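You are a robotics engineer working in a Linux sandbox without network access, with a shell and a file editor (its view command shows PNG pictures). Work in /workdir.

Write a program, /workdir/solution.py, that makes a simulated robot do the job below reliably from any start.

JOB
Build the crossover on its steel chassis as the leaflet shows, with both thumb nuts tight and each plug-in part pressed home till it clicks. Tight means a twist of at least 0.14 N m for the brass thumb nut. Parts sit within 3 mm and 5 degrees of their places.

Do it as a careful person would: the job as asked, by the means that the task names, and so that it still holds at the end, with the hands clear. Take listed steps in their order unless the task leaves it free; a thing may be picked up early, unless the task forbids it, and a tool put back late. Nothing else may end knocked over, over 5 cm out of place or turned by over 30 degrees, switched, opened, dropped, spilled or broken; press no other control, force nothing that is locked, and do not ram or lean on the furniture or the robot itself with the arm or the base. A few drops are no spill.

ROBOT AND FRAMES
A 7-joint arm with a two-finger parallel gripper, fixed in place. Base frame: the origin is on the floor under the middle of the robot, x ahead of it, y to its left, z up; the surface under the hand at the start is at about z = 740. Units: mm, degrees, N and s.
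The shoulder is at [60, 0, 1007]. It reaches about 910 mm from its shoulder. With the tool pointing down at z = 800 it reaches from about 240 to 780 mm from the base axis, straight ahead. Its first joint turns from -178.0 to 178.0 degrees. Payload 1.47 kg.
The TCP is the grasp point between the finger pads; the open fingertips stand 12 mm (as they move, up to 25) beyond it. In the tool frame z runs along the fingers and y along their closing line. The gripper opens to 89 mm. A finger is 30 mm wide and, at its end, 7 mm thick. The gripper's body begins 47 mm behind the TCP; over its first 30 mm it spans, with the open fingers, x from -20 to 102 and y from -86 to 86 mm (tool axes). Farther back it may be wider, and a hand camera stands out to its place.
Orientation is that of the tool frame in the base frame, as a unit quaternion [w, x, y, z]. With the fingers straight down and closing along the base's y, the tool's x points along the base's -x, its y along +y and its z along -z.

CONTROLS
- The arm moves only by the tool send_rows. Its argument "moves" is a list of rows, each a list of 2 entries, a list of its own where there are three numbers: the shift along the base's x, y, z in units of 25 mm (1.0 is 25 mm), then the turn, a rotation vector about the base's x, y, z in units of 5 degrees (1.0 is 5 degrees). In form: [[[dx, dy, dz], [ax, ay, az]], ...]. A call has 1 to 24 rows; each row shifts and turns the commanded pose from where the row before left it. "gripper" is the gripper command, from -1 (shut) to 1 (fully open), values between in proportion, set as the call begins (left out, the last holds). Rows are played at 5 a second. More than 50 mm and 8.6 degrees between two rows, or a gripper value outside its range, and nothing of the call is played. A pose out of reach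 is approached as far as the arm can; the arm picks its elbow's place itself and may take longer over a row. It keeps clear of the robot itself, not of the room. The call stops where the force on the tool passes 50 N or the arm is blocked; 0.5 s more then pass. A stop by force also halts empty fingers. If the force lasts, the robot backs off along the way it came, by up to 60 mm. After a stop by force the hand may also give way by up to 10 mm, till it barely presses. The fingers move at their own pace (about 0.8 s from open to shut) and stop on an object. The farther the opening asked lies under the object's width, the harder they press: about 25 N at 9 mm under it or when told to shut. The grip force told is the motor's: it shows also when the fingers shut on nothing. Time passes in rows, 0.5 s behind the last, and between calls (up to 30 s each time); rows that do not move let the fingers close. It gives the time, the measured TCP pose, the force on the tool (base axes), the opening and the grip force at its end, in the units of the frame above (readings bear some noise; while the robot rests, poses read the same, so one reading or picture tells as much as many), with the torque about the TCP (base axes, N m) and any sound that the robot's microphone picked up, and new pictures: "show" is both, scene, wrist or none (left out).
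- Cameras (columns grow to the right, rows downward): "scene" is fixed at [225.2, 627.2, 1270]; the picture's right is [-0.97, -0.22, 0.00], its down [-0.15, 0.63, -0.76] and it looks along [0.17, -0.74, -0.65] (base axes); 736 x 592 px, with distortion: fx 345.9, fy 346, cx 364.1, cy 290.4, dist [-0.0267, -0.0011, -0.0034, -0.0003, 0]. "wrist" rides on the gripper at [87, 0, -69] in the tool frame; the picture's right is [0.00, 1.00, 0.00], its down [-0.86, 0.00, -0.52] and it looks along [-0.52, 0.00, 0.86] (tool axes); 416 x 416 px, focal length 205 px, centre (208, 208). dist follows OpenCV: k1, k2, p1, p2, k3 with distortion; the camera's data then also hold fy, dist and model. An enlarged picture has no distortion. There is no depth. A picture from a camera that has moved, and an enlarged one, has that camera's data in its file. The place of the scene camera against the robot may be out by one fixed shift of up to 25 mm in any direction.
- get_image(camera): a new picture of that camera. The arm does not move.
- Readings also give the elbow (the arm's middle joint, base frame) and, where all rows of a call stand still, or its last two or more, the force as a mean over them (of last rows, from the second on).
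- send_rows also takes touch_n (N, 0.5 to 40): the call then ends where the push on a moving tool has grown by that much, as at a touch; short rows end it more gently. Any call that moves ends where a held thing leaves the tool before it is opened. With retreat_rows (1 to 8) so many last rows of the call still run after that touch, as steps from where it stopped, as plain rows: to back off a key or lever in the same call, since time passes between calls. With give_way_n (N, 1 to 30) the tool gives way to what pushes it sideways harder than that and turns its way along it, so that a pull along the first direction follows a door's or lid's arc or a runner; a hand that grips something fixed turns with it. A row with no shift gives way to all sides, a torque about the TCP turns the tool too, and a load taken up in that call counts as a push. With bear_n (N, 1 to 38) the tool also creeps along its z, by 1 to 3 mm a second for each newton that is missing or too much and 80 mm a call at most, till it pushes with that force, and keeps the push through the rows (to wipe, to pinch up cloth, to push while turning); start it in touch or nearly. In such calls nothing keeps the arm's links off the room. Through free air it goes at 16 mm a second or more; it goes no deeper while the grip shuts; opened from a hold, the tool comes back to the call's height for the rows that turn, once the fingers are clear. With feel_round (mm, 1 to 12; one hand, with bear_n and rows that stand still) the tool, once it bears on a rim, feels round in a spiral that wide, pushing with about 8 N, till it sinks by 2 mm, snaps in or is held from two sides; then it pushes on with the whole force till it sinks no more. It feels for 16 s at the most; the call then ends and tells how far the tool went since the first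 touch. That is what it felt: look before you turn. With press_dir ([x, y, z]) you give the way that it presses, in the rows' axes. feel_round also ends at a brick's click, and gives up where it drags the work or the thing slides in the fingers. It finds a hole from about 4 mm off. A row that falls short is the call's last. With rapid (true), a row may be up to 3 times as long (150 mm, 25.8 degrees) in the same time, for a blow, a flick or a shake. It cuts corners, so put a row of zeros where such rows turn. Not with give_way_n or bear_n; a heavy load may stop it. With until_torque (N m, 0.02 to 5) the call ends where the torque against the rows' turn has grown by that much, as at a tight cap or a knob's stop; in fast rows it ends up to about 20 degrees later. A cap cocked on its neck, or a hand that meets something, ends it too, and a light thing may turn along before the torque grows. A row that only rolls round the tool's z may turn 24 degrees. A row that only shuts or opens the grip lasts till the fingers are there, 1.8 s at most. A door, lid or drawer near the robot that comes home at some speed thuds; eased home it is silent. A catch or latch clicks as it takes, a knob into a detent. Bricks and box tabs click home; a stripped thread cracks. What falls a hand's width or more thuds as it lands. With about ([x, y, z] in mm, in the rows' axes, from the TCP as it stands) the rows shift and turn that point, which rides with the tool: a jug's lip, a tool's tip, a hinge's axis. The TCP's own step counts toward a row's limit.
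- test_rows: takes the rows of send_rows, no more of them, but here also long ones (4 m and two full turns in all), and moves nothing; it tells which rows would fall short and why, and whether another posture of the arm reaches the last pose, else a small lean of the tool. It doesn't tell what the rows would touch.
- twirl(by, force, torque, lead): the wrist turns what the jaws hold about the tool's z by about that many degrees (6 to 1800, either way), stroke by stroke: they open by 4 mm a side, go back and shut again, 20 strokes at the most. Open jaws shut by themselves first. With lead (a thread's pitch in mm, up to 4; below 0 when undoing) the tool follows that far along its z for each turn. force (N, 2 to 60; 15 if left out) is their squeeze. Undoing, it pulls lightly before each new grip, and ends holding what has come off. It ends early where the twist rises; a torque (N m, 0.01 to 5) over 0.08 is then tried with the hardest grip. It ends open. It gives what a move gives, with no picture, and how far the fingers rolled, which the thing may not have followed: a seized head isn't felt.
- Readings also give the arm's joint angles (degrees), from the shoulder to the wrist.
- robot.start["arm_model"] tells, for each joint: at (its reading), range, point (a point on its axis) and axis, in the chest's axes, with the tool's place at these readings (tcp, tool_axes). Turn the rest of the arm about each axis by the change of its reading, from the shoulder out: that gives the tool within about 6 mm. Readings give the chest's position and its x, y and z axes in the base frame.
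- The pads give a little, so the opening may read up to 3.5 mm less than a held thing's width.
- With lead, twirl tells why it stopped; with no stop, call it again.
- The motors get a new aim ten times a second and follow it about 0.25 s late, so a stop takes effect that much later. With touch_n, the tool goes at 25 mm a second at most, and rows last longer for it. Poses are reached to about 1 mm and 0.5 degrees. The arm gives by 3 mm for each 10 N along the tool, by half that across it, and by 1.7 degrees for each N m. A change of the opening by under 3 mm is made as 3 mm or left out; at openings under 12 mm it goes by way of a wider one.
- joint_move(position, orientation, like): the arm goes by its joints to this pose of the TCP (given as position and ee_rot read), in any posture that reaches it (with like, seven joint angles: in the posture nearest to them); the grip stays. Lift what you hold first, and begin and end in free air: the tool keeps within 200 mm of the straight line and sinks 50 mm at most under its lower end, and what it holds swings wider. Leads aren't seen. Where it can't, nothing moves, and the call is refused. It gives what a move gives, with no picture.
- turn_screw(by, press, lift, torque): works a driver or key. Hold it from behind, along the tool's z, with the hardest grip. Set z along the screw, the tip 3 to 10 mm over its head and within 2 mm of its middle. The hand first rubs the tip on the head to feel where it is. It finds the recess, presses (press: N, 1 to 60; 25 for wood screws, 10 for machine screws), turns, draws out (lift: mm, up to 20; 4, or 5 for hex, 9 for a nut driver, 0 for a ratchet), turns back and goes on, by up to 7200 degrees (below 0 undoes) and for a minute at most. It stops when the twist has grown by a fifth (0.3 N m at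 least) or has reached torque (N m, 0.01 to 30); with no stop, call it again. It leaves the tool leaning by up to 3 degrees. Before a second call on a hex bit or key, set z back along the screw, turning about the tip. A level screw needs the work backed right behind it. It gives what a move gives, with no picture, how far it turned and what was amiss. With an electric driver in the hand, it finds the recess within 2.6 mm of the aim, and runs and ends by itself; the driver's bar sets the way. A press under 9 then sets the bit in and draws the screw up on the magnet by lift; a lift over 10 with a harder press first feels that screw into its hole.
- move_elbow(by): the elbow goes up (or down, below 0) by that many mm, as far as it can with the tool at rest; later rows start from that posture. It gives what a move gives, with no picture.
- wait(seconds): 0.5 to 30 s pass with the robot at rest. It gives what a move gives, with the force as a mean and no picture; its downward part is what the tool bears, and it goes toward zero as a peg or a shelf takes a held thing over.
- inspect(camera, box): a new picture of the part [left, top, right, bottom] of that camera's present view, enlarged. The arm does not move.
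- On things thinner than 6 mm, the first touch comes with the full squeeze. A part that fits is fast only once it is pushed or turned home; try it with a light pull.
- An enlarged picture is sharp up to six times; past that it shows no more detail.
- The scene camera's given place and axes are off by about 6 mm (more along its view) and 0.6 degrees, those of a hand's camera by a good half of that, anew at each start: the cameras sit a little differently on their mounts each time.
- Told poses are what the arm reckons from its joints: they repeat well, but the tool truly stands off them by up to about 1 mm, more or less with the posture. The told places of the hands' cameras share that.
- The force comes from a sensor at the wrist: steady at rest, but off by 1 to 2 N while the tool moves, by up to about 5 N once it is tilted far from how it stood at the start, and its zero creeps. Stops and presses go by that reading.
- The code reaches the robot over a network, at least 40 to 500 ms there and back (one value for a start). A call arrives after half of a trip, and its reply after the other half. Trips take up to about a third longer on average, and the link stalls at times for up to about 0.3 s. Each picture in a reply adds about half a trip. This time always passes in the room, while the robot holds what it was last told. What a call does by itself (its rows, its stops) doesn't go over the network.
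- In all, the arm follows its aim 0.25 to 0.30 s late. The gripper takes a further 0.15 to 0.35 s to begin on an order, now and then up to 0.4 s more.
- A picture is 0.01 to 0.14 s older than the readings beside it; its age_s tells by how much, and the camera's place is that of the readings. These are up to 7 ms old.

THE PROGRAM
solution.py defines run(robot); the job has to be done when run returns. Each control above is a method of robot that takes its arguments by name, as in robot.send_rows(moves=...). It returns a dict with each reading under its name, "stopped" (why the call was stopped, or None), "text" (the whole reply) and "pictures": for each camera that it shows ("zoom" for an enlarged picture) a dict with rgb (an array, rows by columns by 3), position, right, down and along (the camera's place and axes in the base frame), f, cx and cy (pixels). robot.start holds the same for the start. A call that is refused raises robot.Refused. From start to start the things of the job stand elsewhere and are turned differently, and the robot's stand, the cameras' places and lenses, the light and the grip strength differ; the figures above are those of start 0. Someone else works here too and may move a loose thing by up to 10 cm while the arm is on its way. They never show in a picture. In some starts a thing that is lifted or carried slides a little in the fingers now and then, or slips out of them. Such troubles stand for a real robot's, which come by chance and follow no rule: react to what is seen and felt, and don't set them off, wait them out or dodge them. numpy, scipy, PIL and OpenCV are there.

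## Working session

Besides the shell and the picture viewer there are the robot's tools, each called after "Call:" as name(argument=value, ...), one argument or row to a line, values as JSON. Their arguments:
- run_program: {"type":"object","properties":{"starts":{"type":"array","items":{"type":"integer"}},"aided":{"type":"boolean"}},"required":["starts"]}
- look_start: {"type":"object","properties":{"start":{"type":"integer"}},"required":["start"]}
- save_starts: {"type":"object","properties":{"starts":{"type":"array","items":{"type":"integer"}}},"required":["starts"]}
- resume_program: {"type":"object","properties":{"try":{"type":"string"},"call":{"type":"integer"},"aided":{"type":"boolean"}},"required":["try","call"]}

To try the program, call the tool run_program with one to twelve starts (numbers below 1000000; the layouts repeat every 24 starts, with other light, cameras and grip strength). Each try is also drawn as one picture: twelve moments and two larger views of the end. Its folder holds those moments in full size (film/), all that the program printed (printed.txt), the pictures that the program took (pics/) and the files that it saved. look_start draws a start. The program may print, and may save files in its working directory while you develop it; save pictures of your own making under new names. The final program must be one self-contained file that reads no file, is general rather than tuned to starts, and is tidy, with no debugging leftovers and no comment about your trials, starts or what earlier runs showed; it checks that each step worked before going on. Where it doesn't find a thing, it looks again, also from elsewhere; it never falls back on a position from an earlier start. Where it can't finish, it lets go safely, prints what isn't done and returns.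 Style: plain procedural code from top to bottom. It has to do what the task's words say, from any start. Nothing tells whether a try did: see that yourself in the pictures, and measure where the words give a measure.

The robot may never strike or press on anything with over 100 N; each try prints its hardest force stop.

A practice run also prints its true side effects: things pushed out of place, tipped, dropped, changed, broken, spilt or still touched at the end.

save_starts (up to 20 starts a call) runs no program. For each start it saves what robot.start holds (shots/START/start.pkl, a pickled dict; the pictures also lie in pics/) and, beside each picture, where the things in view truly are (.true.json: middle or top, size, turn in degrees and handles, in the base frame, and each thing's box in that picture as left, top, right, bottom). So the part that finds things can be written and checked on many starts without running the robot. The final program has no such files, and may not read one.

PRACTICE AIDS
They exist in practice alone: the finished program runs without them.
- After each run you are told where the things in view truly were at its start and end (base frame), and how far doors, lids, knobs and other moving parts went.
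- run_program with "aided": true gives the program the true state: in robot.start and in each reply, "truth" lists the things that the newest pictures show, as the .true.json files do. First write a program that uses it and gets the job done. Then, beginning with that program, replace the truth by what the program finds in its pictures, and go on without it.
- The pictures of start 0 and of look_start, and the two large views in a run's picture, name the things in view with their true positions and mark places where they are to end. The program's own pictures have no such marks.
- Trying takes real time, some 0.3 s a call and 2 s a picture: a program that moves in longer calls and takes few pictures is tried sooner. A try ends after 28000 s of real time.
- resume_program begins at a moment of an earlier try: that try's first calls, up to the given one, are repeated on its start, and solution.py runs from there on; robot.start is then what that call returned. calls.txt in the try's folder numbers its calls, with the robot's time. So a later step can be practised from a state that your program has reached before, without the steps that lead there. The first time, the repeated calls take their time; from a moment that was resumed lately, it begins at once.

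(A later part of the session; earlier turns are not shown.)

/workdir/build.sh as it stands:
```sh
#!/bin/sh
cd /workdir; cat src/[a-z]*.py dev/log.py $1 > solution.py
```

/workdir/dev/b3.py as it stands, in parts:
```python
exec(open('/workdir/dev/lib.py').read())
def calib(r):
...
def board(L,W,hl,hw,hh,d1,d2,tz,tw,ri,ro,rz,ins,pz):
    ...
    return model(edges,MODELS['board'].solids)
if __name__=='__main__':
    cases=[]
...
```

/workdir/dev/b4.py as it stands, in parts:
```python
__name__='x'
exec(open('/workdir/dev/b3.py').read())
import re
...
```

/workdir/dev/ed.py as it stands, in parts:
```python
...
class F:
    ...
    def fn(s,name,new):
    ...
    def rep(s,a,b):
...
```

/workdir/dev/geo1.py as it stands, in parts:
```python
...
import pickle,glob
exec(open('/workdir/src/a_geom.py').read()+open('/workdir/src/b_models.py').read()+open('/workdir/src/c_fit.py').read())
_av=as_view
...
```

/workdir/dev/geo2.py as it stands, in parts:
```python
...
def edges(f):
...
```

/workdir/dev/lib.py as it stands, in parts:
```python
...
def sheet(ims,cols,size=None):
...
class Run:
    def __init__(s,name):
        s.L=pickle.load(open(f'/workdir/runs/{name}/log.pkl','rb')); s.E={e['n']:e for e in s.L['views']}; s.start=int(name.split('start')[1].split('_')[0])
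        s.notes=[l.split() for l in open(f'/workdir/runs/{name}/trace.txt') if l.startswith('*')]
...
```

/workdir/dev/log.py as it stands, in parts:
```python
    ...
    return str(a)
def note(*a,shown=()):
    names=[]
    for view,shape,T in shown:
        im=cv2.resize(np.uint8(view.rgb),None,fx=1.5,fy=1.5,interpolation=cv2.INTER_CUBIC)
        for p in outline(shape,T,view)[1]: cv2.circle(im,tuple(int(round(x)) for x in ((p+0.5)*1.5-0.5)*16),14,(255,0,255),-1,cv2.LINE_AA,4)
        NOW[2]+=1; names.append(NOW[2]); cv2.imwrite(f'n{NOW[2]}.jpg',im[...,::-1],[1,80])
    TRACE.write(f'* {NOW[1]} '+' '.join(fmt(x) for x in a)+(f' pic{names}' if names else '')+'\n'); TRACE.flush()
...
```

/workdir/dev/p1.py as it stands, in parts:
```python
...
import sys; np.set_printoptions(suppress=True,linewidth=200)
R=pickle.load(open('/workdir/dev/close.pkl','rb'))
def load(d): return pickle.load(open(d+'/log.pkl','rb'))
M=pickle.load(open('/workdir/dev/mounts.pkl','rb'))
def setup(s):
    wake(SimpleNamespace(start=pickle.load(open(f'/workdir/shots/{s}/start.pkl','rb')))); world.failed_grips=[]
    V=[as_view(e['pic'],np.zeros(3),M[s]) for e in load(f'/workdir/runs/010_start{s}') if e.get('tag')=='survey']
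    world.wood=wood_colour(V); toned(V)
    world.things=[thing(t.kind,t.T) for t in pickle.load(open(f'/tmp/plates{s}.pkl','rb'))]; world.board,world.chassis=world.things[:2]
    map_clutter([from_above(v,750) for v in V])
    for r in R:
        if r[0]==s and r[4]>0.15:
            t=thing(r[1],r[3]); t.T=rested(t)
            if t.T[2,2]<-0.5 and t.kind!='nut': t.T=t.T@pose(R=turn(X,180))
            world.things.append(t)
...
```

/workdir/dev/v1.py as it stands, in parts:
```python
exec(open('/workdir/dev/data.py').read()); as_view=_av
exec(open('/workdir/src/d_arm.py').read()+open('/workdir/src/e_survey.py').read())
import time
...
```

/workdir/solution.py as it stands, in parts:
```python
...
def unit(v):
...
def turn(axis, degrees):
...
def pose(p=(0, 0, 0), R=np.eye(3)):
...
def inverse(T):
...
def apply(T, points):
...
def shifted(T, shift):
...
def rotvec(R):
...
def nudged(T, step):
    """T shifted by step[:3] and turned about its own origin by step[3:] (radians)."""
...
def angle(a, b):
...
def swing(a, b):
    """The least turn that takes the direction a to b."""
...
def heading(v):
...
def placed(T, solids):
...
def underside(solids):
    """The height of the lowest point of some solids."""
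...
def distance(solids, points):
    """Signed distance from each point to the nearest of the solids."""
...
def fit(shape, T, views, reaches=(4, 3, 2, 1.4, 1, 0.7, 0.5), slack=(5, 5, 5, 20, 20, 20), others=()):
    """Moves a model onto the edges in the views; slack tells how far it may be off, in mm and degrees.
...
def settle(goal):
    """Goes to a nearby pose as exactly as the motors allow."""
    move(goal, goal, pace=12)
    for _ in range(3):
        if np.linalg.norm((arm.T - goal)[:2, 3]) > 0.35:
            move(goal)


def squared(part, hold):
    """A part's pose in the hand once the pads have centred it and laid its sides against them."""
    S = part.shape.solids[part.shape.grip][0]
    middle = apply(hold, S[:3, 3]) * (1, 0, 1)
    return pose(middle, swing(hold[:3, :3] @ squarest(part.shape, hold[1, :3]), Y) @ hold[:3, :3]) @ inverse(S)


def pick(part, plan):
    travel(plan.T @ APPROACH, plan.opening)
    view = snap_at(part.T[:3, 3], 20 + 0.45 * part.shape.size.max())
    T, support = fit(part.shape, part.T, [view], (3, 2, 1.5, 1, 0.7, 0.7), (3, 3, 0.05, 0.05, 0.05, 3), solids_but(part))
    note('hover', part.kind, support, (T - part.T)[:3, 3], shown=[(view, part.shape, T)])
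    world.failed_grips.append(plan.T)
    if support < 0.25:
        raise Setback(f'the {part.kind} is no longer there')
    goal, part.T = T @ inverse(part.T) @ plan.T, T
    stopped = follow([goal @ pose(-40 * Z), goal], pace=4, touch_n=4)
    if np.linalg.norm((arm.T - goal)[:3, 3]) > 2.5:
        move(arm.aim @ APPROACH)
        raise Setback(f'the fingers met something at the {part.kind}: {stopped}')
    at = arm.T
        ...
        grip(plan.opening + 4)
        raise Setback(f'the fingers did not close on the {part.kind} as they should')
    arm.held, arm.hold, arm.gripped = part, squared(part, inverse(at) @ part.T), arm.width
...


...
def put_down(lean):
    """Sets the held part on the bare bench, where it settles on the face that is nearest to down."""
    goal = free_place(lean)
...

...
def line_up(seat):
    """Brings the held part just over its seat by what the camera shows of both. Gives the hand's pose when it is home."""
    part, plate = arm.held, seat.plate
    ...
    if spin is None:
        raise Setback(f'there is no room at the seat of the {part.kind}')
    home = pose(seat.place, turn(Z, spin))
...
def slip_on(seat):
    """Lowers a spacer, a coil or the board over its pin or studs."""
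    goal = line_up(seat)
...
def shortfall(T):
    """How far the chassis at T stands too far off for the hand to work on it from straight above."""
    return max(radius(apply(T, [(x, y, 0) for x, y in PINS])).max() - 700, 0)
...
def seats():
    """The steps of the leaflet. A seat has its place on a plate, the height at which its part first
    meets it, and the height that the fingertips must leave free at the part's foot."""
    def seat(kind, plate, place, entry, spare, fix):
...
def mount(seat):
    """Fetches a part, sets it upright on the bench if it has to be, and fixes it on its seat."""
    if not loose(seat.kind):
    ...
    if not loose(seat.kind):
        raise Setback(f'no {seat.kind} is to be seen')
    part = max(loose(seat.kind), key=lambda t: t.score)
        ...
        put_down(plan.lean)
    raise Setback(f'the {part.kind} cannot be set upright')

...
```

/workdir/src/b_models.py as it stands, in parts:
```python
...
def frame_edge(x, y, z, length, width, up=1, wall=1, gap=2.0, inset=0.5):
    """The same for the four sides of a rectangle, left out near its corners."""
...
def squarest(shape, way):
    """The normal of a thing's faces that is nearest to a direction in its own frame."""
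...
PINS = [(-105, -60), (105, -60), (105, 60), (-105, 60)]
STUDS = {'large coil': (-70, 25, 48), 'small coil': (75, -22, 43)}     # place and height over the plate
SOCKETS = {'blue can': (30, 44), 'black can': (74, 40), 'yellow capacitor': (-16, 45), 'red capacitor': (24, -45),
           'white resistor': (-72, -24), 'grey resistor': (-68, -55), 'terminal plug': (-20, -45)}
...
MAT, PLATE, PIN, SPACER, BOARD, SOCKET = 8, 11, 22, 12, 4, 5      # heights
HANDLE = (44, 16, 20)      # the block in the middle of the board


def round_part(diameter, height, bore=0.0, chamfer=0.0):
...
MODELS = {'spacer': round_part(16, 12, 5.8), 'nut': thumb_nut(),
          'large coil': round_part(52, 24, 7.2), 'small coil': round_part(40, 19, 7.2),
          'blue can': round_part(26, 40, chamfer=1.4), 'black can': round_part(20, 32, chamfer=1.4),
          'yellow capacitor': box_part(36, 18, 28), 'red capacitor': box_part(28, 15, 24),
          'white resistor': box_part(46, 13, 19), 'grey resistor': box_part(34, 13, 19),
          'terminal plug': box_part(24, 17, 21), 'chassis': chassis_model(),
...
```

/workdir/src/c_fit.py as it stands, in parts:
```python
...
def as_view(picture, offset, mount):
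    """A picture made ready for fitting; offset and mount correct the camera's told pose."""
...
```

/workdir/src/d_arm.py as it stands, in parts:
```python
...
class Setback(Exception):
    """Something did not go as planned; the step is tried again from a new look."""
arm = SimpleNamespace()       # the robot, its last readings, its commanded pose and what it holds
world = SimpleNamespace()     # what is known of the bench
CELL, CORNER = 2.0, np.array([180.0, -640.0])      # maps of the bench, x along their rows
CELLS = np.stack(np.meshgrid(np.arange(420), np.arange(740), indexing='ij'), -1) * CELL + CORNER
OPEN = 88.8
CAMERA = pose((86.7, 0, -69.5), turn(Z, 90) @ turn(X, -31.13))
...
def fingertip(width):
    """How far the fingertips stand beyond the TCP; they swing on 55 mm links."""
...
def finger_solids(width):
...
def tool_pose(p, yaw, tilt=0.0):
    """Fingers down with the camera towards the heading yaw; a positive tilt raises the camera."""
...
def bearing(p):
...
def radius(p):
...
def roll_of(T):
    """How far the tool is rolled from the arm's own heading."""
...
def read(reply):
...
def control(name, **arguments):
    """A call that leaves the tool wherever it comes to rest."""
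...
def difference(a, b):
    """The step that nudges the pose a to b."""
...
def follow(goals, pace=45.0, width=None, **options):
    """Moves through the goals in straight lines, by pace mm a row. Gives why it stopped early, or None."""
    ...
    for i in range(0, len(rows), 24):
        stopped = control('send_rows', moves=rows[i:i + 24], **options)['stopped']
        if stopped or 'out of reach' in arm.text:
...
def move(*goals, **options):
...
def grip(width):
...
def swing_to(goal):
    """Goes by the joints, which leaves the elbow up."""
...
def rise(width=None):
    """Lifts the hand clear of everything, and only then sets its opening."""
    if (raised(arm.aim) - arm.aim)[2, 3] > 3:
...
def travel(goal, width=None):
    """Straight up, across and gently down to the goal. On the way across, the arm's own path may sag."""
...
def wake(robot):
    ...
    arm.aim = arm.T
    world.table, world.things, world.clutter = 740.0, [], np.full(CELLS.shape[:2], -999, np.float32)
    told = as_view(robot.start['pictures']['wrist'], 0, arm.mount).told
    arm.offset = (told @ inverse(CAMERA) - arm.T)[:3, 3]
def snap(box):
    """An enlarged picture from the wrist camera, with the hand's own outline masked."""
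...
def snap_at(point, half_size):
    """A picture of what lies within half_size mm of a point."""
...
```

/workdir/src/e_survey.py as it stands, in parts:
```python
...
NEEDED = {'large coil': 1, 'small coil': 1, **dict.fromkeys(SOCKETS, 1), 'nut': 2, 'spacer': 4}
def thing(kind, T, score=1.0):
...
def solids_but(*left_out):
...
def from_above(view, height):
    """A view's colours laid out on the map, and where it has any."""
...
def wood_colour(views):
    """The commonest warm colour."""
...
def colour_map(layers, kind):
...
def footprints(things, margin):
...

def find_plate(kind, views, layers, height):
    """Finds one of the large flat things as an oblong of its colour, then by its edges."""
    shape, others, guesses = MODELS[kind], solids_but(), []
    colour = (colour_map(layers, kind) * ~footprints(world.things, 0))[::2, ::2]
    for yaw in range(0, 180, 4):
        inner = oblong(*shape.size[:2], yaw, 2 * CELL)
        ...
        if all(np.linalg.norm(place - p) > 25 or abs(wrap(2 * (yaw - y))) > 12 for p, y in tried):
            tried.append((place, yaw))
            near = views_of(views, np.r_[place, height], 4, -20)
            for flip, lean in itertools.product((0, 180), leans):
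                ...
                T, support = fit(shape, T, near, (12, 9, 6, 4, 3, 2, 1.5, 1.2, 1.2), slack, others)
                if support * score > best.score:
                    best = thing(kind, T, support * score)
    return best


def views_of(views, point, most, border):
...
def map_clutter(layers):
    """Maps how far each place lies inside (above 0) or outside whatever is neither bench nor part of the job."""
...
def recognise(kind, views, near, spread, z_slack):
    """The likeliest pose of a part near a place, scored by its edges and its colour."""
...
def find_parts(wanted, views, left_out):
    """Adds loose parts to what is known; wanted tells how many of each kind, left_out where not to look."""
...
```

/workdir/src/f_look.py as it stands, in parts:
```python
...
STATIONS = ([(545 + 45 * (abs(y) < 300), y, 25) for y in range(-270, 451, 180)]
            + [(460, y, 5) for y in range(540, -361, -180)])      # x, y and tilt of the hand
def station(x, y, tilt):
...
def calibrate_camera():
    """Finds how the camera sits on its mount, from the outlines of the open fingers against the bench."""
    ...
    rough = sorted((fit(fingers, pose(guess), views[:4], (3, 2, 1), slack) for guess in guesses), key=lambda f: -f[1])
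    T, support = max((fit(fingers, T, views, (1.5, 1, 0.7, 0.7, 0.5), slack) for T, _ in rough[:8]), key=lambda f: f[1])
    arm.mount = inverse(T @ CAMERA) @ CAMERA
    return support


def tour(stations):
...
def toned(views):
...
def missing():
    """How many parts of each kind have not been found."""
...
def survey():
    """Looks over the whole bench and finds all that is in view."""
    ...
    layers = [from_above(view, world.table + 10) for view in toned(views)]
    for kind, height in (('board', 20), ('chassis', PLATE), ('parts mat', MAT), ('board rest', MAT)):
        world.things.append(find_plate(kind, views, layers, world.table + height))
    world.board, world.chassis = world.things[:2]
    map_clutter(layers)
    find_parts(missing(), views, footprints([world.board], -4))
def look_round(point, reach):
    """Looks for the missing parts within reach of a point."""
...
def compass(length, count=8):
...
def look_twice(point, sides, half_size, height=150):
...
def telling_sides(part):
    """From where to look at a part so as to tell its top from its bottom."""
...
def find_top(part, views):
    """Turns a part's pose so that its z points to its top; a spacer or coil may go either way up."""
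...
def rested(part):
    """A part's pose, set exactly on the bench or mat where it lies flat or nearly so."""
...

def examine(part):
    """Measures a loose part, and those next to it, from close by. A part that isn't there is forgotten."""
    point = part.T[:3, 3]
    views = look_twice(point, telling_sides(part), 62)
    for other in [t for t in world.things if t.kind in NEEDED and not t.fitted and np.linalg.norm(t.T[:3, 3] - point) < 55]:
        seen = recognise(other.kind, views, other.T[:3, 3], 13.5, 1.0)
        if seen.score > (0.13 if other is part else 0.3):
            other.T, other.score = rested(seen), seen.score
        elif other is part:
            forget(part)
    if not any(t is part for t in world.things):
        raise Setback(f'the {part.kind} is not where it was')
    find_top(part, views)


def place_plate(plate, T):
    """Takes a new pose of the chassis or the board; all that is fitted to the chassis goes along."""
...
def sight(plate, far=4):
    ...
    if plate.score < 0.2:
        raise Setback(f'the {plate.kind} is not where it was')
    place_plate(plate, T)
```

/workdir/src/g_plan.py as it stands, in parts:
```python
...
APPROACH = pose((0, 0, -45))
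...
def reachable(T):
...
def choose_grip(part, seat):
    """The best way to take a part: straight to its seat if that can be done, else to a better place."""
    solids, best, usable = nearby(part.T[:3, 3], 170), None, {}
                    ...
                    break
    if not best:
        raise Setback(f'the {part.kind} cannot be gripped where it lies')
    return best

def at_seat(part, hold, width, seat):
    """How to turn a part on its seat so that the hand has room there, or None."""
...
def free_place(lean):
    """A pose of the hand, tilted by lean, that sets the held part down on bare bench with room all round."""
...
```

```bash
cd /workdir && cat > /tmp/e.py <<'EOF'
import sys; sys.path.insert(0,'/workdir/dev')
from ed import F
with F('d_arm.py') as f:
    f.rep("""    world.table, world.things, world.clutter = 740.0, [], np.full(CELLS.shape[:2], -999, np.float32)
""","""    world.table, world.clutter = 740.0, np.full(CELLS.shape[:2], -999, np.float32)
    world.things, world.lost, world.failed_grips = [], [], []
""")
with F('e_survey.py') as f:
    f.fn('forget','''
def lose(part, point):
    """Strikes a part off what is known, and notes where to look for it."""
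    world.things = [t for t in world.things if t is not part]
    world.lost.append(point)
''')
    f.rep("""def find_plate(kind, views, layers, height):
    \"\"\"Finds one of the large flat things as an oblong of its colour, then by its edges.\"\"\"
    shape, others, guesses = MODELS[kind], solids_but(), []
    colour = (colour_map(layers, kind) * ~footprints(world.things, 0))[::2, ::2]
""","""def find_plate(kind, views, layers, known):
    \"\"\"Finds one of the large flat things as an oblong of its colour, then by its edges; the known things hide it.\"\"\"
    shape, others, guesses = MODELS[kind], [solid for t in known for solid in placed(t.T, t.shape.solids)], []
    height = world.table + (20 if kind == 'board' else shape.size[2])
    colour = (colour_map(layers, kind) * ~footprints(known, 0))[::2, ::2]
""")
    f.rep("""            tried.append((place, yaw))
            near = views_of""","""            tried.append((place, yaw))
            near = views_of""")
    f.rep("""                if support * score > best.score:
                    best = thing(kind, T, support * score)
    return best""","""                if support * score > best.score:
                    best = thing(kind, T, support * score)
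    if best.T is None:
        raise Setback(f'the {kind} is not to be seen')
    return best""")
with F('f_look.py') as f:
    f.rep("""    for kind, height in (('board', 20), ('chassis', PLATE), ('parts mat', MAT), ('board rest', MAT)):
        world.things.append(find_plate(kind, views, layers, world.table + height))
    world.board, world.chassis = world.things[:2]
""","""    for kind in ('board', 'chassis', 'parts mat', 'board rest'):
        world.things.append(find_plate(kind, views, layers, world.things))
    world.board, world.chassis = world.things[:2]
    world.chassis.fitted = True
""")
    f.rep("""    T, support = max((fit(fingers, T, views, (1.5, 1, 0.7, 0.7, 0.5), slack) for T, _ in rough[:8]), key=lambda f: f[1])
    arm.mount = inverse(T @ CAMERA) @ CAMERA
    return support""","""    T, support = max((fit(fingers, T, views, (1.5, 1, 0.7, 0.7, 0.5), slack) for T, _ in rough[:8]), key=lambda f: f[1])
    note('calib', support, T[:3, 3])
    if support < 0.45:
        raise Setback('the fingers cannot be made out in the pictures')
    arm.mount = inverse(T @ CAMERA) @ CAMERA""")
    f.fn('examine','''
def examine(part):
    """Measures a loose part, and those next to it, from close by."""
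    point = part.T[:3, 3]
    views = look_twice(point, telling_sides(part), 62)
    for other in [t for t in world.things if t.kind in NEEDED and not t.fitted and np.linalg.norm(t.T[:3, 3] - point) < 55]:
        seen = recognise(other.kind, views, other.T[:3, 3], 13.5, 1.0)
        if other is part:
            note('examine', part.kind, seen.score, seen.T[:3, 3], seen.T[:3, 2], shown=[(v, seen.shape, seen.T) for v in views])
        if seen.score > (0.13 if other is part else 0.3):
            other.T, other.score = rested(seen), seen.score
        elif other is part:
            lose(part, point)
            raise Setback(f'the {part.kind} is not where it was')
    find_top(part, views)
''')
    f.fn('place_plate','''
def base():
    """The uppermost plate of what has been built."""
    return world.board if world.board.fitted else world.chassis


def place_plate(plate, T):
    """Takes a new pose of the chassis or the board; what has been built moves as one, and stays level."""
    if plate.fitted:
        T = pose((*T[:2, 3], plate.T[2, 3]), turn(Z, heading(T[:3, 0])))
    change = T @ inverse(plate.T)
    for t in world.things:
        if t is plate or (t.fitted and plate.fitted):
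            t.T = change @ t.T
''')
    f.fn('sight','''
def sight(plate):
    """Measures the chassis or the board from two sides; if it isn't there, the whole bench is searched for it."""
    slack = (9, 9, 0.5, 0.05, 0.05, 9) if plate.fitted else (9, 9, 5, 5, 5, 9)
    for afresh in (False, True):
        if afresh:
            views = toned(tour(STATIONS))
            known = [world.board] if plate is world.chassis else []
            place_plate(plate, find_plate(plate.kind, views, [from_above(view, world.table + 10) for view in views], known).T)
        views, fits = look_twice(plate.T[:3, 3], compass(60), 135, 210), []
        for shift, by in itertools.product([0 * X, *compass(11, 6)], (0, 6, -6)):
            for flip in (0, 180):
                guess = plate.T @ pose(shift, turn(Z, by + flip))
                fits.append(fit(plate.shape, guess, views, (7, 5, 4, 3, 2, 1.4, 1, 0.8, 0.8), slack, solids_but(plate)))
            T, plate.score = max(fits, key=lambda f: f[1])
            if plate.score > 0.48:
                break
        note('sight', plate.kind, plate.score, len(fits), T[:3, 3], (T - plate.T)[:3, 3], heading(T[:3, 0]), T[:3, 2], shown=[(v, plate.shape, T) for v in views])
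        if plate.score > 0.3:
            return place_plate(plate, T)
    raise Setback(f'the {plate.kind} is not to be seen')


def measure(part):
    sight(part) if part is world.board else examine(part)
''')
EOF
python3 /tmp/e.py
cat > src/h_act.py <<'EOF'

# ---------------------------------------------------------------- handling

def still(rows):
    return [[[0, 0, 0], [0, 0, 0]]] * rows


def settle(goal):
    """Goes to a nearby pose as exactly as the motors allow."""
    move(goal, goal, pace=12)
    for _ in range(3):
        if np.linalg.norm((arm.T - goal)[:2, 3]) > 0.35:
            move(goal)


def squared(part, hold):
    """A part's pose in the hand once the pads have centred it and laid its sides against them."""
    S = part.shape.solids[part.shape.grip][0]
    middle = apply(hold, S[:3, 3]) * (1, 0, 1)
    return pose(middle, swing(hold[:3, :3] @ squarest(part.shape, hold[1, :3]), Y) @ hold[:3, :3]) @ inverse(S)


def pick(part, plan):
    """Takes a part as planned, after a last look from just above it."""
    world.failed_grips.append(plan.T)
    travel(plan.T @ APPROACH, plan.opening)
    view = snap_at(part.T[:3, 3], 20 + 0.45 * part.shape.size.max())
    T, support = fit(part.shape, part.T, [view], (3, 2, 1.5, 1, 0.7, 0.7), (3, 3, 0.05, 0.05, 0.05, 3), solids_but(part))
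    note('hover', part.kind, support, (T - part.T)[:3, 3], shown=[(view, part.shape, T)])
    if support < 0.25:
        raise Setback(f'the {part.kind} is no longer there')
    goal, part.T = T @ inverse(part.T) @ plan.T, T
    stopped = follow([goal @ pose(-40 * Z), goal], pace=4, touch_n=4)
    if np.linalg.norm((arm.T - goal)[:3, 3]) > 2.5:
        move(arm.aim @ APPROACH, pace=12)
        raise Setback(f'the fingers met something at the {part.kind}: {stopped}')
    at = arm.T
    grip(0)
    note('grip', part.kind, arm.width - plan.width, (at - goal)[:3, 3])
    if not -4 < arm.width - plan.width < 2:
        grip(plan.opening)
        move(arm.aim @ APPROACH, pace=12)
        raise Setback(f'the fingers did not close on the {part.kind} as they should')
    arm.held, arm.hold, arm.gripped, arm.lean = part, squared(part, inverse(at) @ part.T), arm.width, plan.lean
    world.failed_grips.pop()
    move(shifted(arm.aim, 15 * Z), pace=8)


def let_go(gap):
    arm.held.T, arm.held = arm.T @ arm.hold, None
    grip(min(arm.gripped + gap, OPEN))
    rise()


def put_down():
    """Sets the held part on the bare bench, where it settles on the face that is nearest to down."""
    part, goal = arm.held, free_place(arm.lean)
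    travel(shifted(goal, 10 * Z))
    follow([shifted(goal, 0.3 * Z)], pace=2.5, touch_n=3)
    check_held()
    note('put', part.kind, (arm.T @ arm.hold)[:3, 3], height_over(goal))
    let_go(14)
    face = squarest(part.shape, part.T[2, :3])
    part.T = part.T @ pose(R=swing(face, part.T[2, :3]))
    part.T = shifted(part.T, Z * (world.table - underside(placed(part.T, part.shape.solids))))
    part.sure = face[2] > 0.9 and part.kind in SOCKETS


def check_held():
    if arm.width < arm.gripped - 4:
        raise Setback(f'the {arm.held.kind} has slipped out')


def measure_hold(view):
    """Finds how the held part sits between the pads now; it may have slid or swung."""
    part, own, fits = arm.held, SimpleNamespace(**{**vars(view), 'T': CAMERA @ arm.mount}), []
    for x, z, by in itertools.product((0, 3, -3), (0, 3, 6, -3), (0, 7, -7)):
        guess = nudged(arm.hold, np.array([x, 0, z, 0, np.radians(by), 0]))
        T, support = fit(part.shape, guess, [own], (2, 1.5, 1, 0.7, 0.5, 0.5), (1, 0.2, 1, 0.1, 2, 0.1), finger_solids(arm.width))
        step = difference(arm.hold, T)
        fits.append((support - 0.02 * np.linalg.norm(step[:3]) - 0.5 * np.linalg.norm(step[3:]), support, T))
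    _, support, hold = max(fits, key=lambda f: f[0])
    note('hold', part.kind, support, (hold - arm.hold)[:3, 3], np.degrees(rotvec(hold[:3, :3] @ arm.hold[:3, :3].T)), shown=[(own, part.shape, hold)])
    if support < 0.3 or angle(hold[:3, 2], arm.hold[:3, 2]) > 4:
        raise Setback(f'the {part.kind} sits askew in the fingers')
    arm.hold = hold


def line_up(seat):
    """Brings the held part just over its seat by what the camera shows of both. Gives the hand's pose when it is home."""
    part, plate = arm.held, base()
    spin = at_seat(part, arm.hold, arm.width, seat)
    if spin is None:
        raise Setback(f'there is no room at the seat of the {part.kind}')
    home = pose(seat.place, turn(Z, spin))
    travel(shifted(seat.plate.T @ home @ inverse(arm.hold), Z * (seat.entry + 14)))
    check_held()
    views = [snap((48, 0, 368, 320)), snap_at((arm.T @ arm.hold)[:3, 3] - 12 * Z, 42)]
    measure_hold(views[part is not world.board])
    part.T = arm.T @ arm.hold
    if part is not world.board:
        T, support = fit(plate.shape, plate.T, views, (4, 3, 2, 1.4, 1, 0.7, 0.7), (3, 3, 0.3, 0.05, 0.05, 1), solids_but(plate))
        note('plate', plate.kind, support, (T @ inverse(plate.T) @ seat.plate.T @ home - seat.plate.T @ home)[:3, 3], shown=[(v, plate.shape, T) for v in views])
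        if support < 0.3:
            raise Setback(f'the {plate.kind} is not where it was')
        place_plate(plate, T)
    goal = seat.plate.T @ home @ inverse(arm.hold)
    settle(shifted(goal, Z * (seat.entry + 3)))
    return goal


def height_over(goal):
    return (arm.T - goal)[2, 3]


def lower(goal, beyond=0.0):
    """Goes straight down until the held part touches, or a little beyond its home."""
    follow([shifted(arm.aim, -Z * (height_over(goal) + beyond))], pace=2, touch_n=3)
    note('down', height_over(goal), (arm.T - goal)[:2, 3], arm.force)
    check_held()


def feel_in(force):
    """Presses down, feeling round for the way in. Tells whether something snapped."""
    control('send_rows', moves=still(6), bear_n=force, feel_round=3, press_dir=[0, 0, -1])
    snapped = 'snap' in arm.text.partition('heard')[2].split('\n')[0] or 'click' in arm.text
    if arm.force[2] > 4:
        move(shifted(arm.aim, Z * 0.3 * (arm.force[2] - 2)))
    return snapped


def sits_home(part):
    """Whether the pictures show a part where it has been put."""
    for afresh in range(part is world.board, 2):
        point = part.T[:3, 3]
        size = 20 + 0.5 * part.shape.size.max()
        views = look_twice(point, compass(60), size, 110 + 0.45 * part.shape.size.max()) if afresh else [snap_at(point, size)]
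        slack = (1, 1, 2, 2, 2, 2) if afresh else (0.3, 0.3, 2, 0.5, 0.5, 1)
        fits = [fit(part.shape, shifted(part.T, Z * up), views, (3, 2, 1.5, 1, 0.7, 0.7), slack, solids_but(part)) for up in (0, 4, 8)]
        T, support = max(fits, key=lambda f: f[1])
        note('home', part.kind, support, (T - part.T)[:3, 3], angle(T[:3, 2], Z), shown=[(v, part.shape, T) for v in views])
        if support > 0.3 and np.linalg.norm((T - part.T)[:3, 3]) < 2.5 and angle(T[:3, 2], Z) < (1.2 if part is world.board else 4):
            return True
    return False


def slip_on(seat):
    """Lowers a spacer, a coil or the board over its pin or studs."""
    part, goal = arm.held, line_up(seat)
    for _ in range(4):
        lower(goal, 1.5)
        if height_over(goal) < 3:
            let_go(8)
            part.T = goal @ arm.hold
            rise(OPEN)
            if sits_home(part):
                return
            raise Setback(f'the {part.kind} does not lie flat on its seat')
        feel_in(8)
        note('felt', height_over(goal), (arm.T - goal)[:2, 3], arm.force)
    raise Setback(f'the {part.kind} does not go on')


def plug_in(seat):
    """Presses a part into its socket until it clicks."""
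    part = arm.held
    for force in (26, 30, 34):
        goal = line_up(seat)
        lower(goal)
        snapped = 'snap' in arm.text or feel_in(force)
        note('pressed', snapped, height_over(goal), (arm.T - goal)[:2, 3], arm.force)
        if snapped:
            let_go(8)
            part.T = goal @ arm.hold
            rise(OPEN)
            sits_home(part)
            return
    raise Setback(f'the {part.kind} does not click home')


def screw_on(seat):
    """Runs a nut down its stud and tightens it; one that binds early is taken off again."""
    part, goal = arm.held, line_up(seat)
    lower(goal)
    if height_over(goal) > seat.entry - 0.8:
        feel_in(4)
        note('felt', height_over(goal), (arm.T - goal)[:2, 3], arm.force)
    part.T, arm.held, rolled = goal @ arm.hold, None, 0
    for _ in range(4):
        reply = control('twirl', by=1440, lead=PITCH, torque=TIGHT)
        note('twirl', height_over(goal), (arm.T - goal)[:2, 3], arm.force, reply['fingers rolled'])
        rolled += reply['fingers rolled']
        if 'torque asked' in (reply['stopped'] or '') and reply['fingers rolled'] < 30:
            rise(OPEN)
            if sits_home(part) or rolled > 1400:
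                return
            break
    raise Setback('the nut does not run down its stud')


def shortfall(T):
    """How far the chassis at T stands too far off for the hand to work on it from straight above."""
    return max(radius(apply(T, [(x, y, 0) for x, y in PINS])).max() - 700, 0)


def plan_drag():
    """By which stud's collar to draw the chassis nearer, and how; the other stud follows a little."""
    chassis, choices = world.chassis, []
    studs = apply(chassis.T, [(x, y, 0) for x, y, _ in STUDS.values()])
    rim, others = frame_edge(0, 0, -7, 250, 160, gap=5)[:, 0], solids_but(chassis)
    for (near, far), by, length in itertools.product((studs, studs[::-1]), range(-75, 76, 15), (15, 30, 45)):
        pull = turn(Z, bearing(chassis.T[:3, 3]) + by) @ -X * length
        trailing = unit(far + 0.2 * pull - near - pull)
        T = pose(near + pull, swing(far - near, trailing)) @ pose(-near) @ chassis.T
        crowding = max(15 - distance(others, apply(T, rim)).min(), 0)
        grips = (tool_pose(near + Z * (fingertip(18) + 4), heading(-pull), tilt) for tilt in (0, 10, 20, 30))
        at = next((G for G in grips if reachable(G)), None)
        if at is not None:
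            choices.append((shortfall(T) + 0.5 * radius(T[:3, 3]) + 1.5 * crowding, at, pull, T))
    if not choices:
        raise Setback('the chassis is out of reach')
    return min(choices, key=lambda choice: choice[0])[1:]


def draw_chassis_near():
    sight(world.chassis)
    for _ in range(12):
        if not shortfall(world.chassis.T):
            return
        at, pull, T = plan_drag()
        travel(at, 34)
        grip(0)
        follow([shifted(arm.aim, pull)], pace=5, touch_n=25)
        note('drag', pull, arm.width, arm.force, (arm.T - at)[:3, 3])
        grip(34)
        place_plate(world.chassis, T)
        sight(world.chassis)
    raise Setback('the chassis does not come nearer')
EOF
cat > src/i_job.py <<'EOF'

# ---------------------------------------------------------------- the job

def seats():
    """The steps of the leaflet. A seat has its place on a plate, the height at which its part first
    meets it, and the height that the fingertips must leave free at the part's foot."""
    def seat(kind, plate, place, entry, spare, fix):
        return SimpleNamespace(kind=kind, plate=plate, place=np.array(place, float), entry=entry, spare=spare, fix=fix)

    deck, steps = SPACER + BOARD, []
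    steps += [seat('spacer', world.chassis, (x, y, SPACER / 2), PIN, 2, slip_on) for x, y in PINS]
    steps.append(seat('board', world.chassis, (0, 0, deck), STUDS['large coil'][2] - SPACER, 8, slip_on))
    for kind, (x, y, top) in STUDS.items():
        steps.append(seat(kind, world.chassis, (x, y, deck + MODELS[kind].size[2] / 2), top - deck, 6, slip_on))
    for kind, (x, y, top) in STUDS.items():
        foot = deck + MODELS[kind].size[2]
        steps.append(seat('nut', world.chassis, (x, y, foot + MODELS['nut'].size[2] / 2), top - foot, 3.5, screw_on))
    steps += [seat(kind, world.board, (x, y, MODELS[kind].size[2] / 2), SOCKET, SOCKET + 3.5, plug_in) for kind, (x, y) in SOCKETS.items()]
    return steps


def loose(*kinds):
    return [t for t in world.things if t.kind in kinds and not t.fitted]


def set_aside(part):
    """Moves a loose thing to a free place; under the board more parts may come to light."""
    measure(part)
    was = part.T[:3, 3]
    pick(part, choose_grip(part, None))
    put_down()
    if part is world.board and missing():
        look_round(was, 190)


def find_loose(seat):
    """A part for a seat. If none is known, it is looked for under the board and all over the bench."""
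    if not loose(seat.kind) and seat.kind == 'spacer':
        set_aside(world.board)
    if not loose(seat.kind):
        find_parts(missing(), toned(tour(STATIONS)), footprints(loose('board'), -4))
    if not loose(seat.kind):
        raise Setback(f'no {seat.kind} is to be seen')
    place = apply(seat.plate.T, seat.place)
    return max(loose(seat.kind), key=lambda t: t.score + (np.linalg.norm(t.T[:3, 3] - place) < 8))


def make_room(part):
    """Moves away the nearest loose thing beside a part that cannot be gripped."""
    gaps = [(distance(placed(t.T, t.shape.solids), part.T[None, :3, 3])[0], t) for t in loose('board', *NEEDED) if t is not part]
    for gap, other in sorted(gaps, key=lambda pair: pair[0]):
        if gap < 80 and choose_grip(other, None):
            return set_aside(other)
    raise Setback(f'the {part.kind} cannot be gripped where it lies')


def mount(seat):
    """Fetches a part, sets it upright on the bench if it has to be, and fixes it on its seat."""
    part = find_loose(seat)
    for _ in range(5):
        if part is world.board:
            sight(world.chassis)
        measure(part)
        plan = choose_grip(part, seat)
        if not plan:
            make_room(part)
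            continue
        note('plan', part.kind, part.T[:3, 2], plan.cost, plan.direct, plan.lean, roll_of(plan.T), angle(plan.T[:3, 2], -Z))
        pick(part, plan)
        if plan.direct:
            seat.fix(seat)
            part.fitted = True
            return
        put_down()
    raise Setback(f'the {part.kind} cannot be set upright')


def recover():
    """After a setback: frees the hand, and looks for what has been moved or dropped."""
    if arm.held:
        grip(0)
        if arm.width > arm.gripped - 4:
            put_down()
            sight(base())
        else:
            part, arm.held = arm.held, None
            part.T = shifted(arm.T @ arm.hold, Z * (world.table + 10 - (arm.T @ arm.hold)[2, 3]))
            if part is not world.board:
                lose(part, part.T[:3, 3])
    while world.lost:
        look_round(world.lost.pop(), 260)


def persist(step, *arguments):
    """Does a step, trying again after each setback. Tells whether it was done."""
    for _ in range(7):
        try:
            recover()
            step(*arguments)
            return True
        except Setback as setback:
            note('SETBACK', setback)
            print(f'Setback: {setback}.')
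    return False


def get_ready():
    swing_to(station(*STATIONS[2]))
    calibrate_camera()
    survey()
    note('found', [(t.kind, t.score) for t in world.things], missing())


def stand_clear():
    rise(OPEN)
    follow([shifted(arm.aim, 80 * Z)])


def run(robot):
    wake(robot)
    undone = ['everything']
    if persist(get_ready) and persist(draw_chassis_near):
        steps = seats()
        while steps and persist(mount, steps[0]):
            steps.pop(0)
        undone = [seat.kind for seat in steps]
    persist(stand_clear)
    print('Not done: ' + ', '.join(undone) if undone else 'The crossover is built.')
EOF
cat > /tmp/e.py <<'EOF'
import sys; sys.path.insert(0,'/workdir/dev')
from ed import F
with F('b_models.py') as f:
    f.rep("HANDLE = (44, 16, 20)      # the block in the middle of the board\n","HANDLE = (44, 16, 20)      # the block in the middle of the board\nPITCH, TIGHT = 1.0, 0.2      # the studs' thread, and the torque in N m for the nuts\n")
with F('g_plan.py') as f:
    f.rep("""    if not best:
        raise Setback(f'the {part.kind} cannot be gripped where it lies')
    return best""","    return best")
    f.rep("straight to its seat if that can be done, else to a better place.","straight to its seat if that can be done, else to a better place. None if there is no way.")
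with F('i_job.py') as f:
    f.rep("""    was = part.T[:3, 3]
    pick(part, choose_grip(part, None))
""","""    was, plan = part.T[:3, 3], choose_grip(part, None)
    if not plan:
        raise Setback(f'the {part.kind} cannot be gripped where it lies')
    pick(part, plan)
""")
EOF
python3 /tmp/e.py; ./build.sh; python3 -m pyflakes solution.py 2>/dev/null | head; sed -i 's/^def note(\*a,shown=()):/def note(*a,shown=()):\n    if a[0]=="SETBACK": NOW[0]+=1/' dev/log.py; ls /tmp/plates*.pkl dev/*.pkl
```

```text
/tmp/plates1.pkl
/tmp/plates10.pkl
/tmp/plates11.pkl
/tmp/plates13.pkl
/tmp/plates18.pkl
/tmp/plates19.pkl
/tmp/plates2.pkl
/tmp/plates3.pkl
/tmp/plates5.pkl
/tmp/plates6.pkl
/tmp/plates7.pkl
/tmp/plates8.pkl
dev/c4.pkl
dev/close.pkl
dev/fits.pkl
dev/mounts.pkl
dev/mounts_c.pkl
dev/mounts_f.pkl
```

```bash
cd /workdir && export OMP_NUM_THREADS=1 OPENBLAS_NUM_THREADS=1 && cat > dev/p2.py <<'EOF'
exec(open('/workdir/dev/lib.py').read())
R=pickle.load(open('/workdir/dev/close.pkl','rb')); M=pickle.load(open('/workdir/dev/mounts.pkl','rb'))
def load(d): return pickle.load(open(d+'/log.pkl','rb'))
def setup(s):
    wake(SimpleNamespace(start=pickle.load(open(f'/workdir/shots/{s}/start.pkl','rb'))))
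    V=[as_view(e['pic'],np.zeros(3),M[s]) for e in load(f'/workdir/runs/010_start{s}') if e.get('tag')=='survey']
    world.wood=wood_colour(V); toned(V)
    world.things=[thing(t.kind,t.T) for t in pickle.load(open(f'/tmp/plates{s}.pkl','rb'))]; world.board,world.chassis=world.things[:2]; world.chassis.fitted=True; world.chassis.T[2,3]=751
    map_clutter([from_above(v,750) for v in V])
    for r in R:
        if r[0]==s and r[4]>0.15:
            t=thing(r[1],r[3]); t.T=rested(t)
            if t.T[2,2]<-0.5 and t.kind!='nut': t.T=t.T@pose(R=turn(X,180))
            world.things.append(t)
def box(im,t,T,col):
    c=apply(T,np.array(list(itertools.product((-1,1),repeat=3)))*t.shape.size/2); cv2.polylines(im,[cv2.convexHull(np.int32((c[:,1::-1]-CORNER[::-1])/CELL))],True,col,1,cv2.LINE_AA)
def job(s):
    setup(s); arm.aim=arm.T=tool_pose((500,0,900),0); im=np.uint8(np.where(world.clutter[...,None]>0,120,235)*np.ones(3)); out=[]
    for t in world.things: box(im,t,t.T,(0,130,0) if t.kind=='board' else (0,0,0) if t.kind in NEEDED else (60,60,220))
    n=0
    while shortfall(world.chassis.T) and n<12:
        at,pull,T=plan_drag(); place_plate(world.chassis,T); n+=1
    if n: box(im,world.chassis,world.chassis.T,(255,0,0))
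    out.append(f'{s}: drags {n} gap {distance(solids_but(world.chassis),apply(world.chassis.T,frame_edge(0,0,-7,250,160,gap=5)[:,0])).min():.0f}')
    for part in [t for t in world.things if t.kind in NEEDED or t.kind=='board']:
        seat=[x for x in seats() if x.kind==part.kind][0]
        if part.kind!='board': seat.plate=thing('board',pose((420,100,800)))
        plan=choose_grip(part,seat)
        if not plan: out.append(f'NOGRIP {part.kind}'); box(im,part,part.T,(255,0,255))
        if part.kind=='board':
            out.append('board direct' if plan and plan.direct else 'board relay'); plan=choose_grip(part,None)
            arm.held,arm.hold,arm.width=part,inverse(plan.T)@part.T,plan.width
            T=free_place(plan.lean); box(im,part,T@arm.hold,(0,200,200)); arm.held=None
    cv2.putText(im,str(s),(160,60),0,1,(255,0,0),2)
    return ' | '.join(out),im[40:380,130:700]
if __name__=='__main__':
    from multiprocessing import Pool
    res=Pool(2).map(job,[int(a) for a in sys.argv[1:]]); print('\n'.join(r[0] for r in res)); sheet([r[1] for r in res],3)
EOF
time python3 dev/p2.py 1 2 3 5 6 7 8 10 11 13 18 19
```

```text
1: drags 3 gap 12 | board relay
2: drags 0 gap 19 | board direct
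3: drags 1 gap 19 | board relay
5: drags 0 gap 21 | board relay
6: drags 2 gap 2 | board relay
7: drags 3 gap 0 | board relay
8: drags 3 gap -4 | board relay
10: drags 0 gap 6 | board direct
11: drags 1 gap 15 | board relay
13: drags 0 gap 2 | board relay
18: drags 1 gap 39 | board relay | NOGRIP spacer
19: drags 6 gap 15 | board relay
real	0m55.966s
user	1m35.281s
sys	0m0.829s
```

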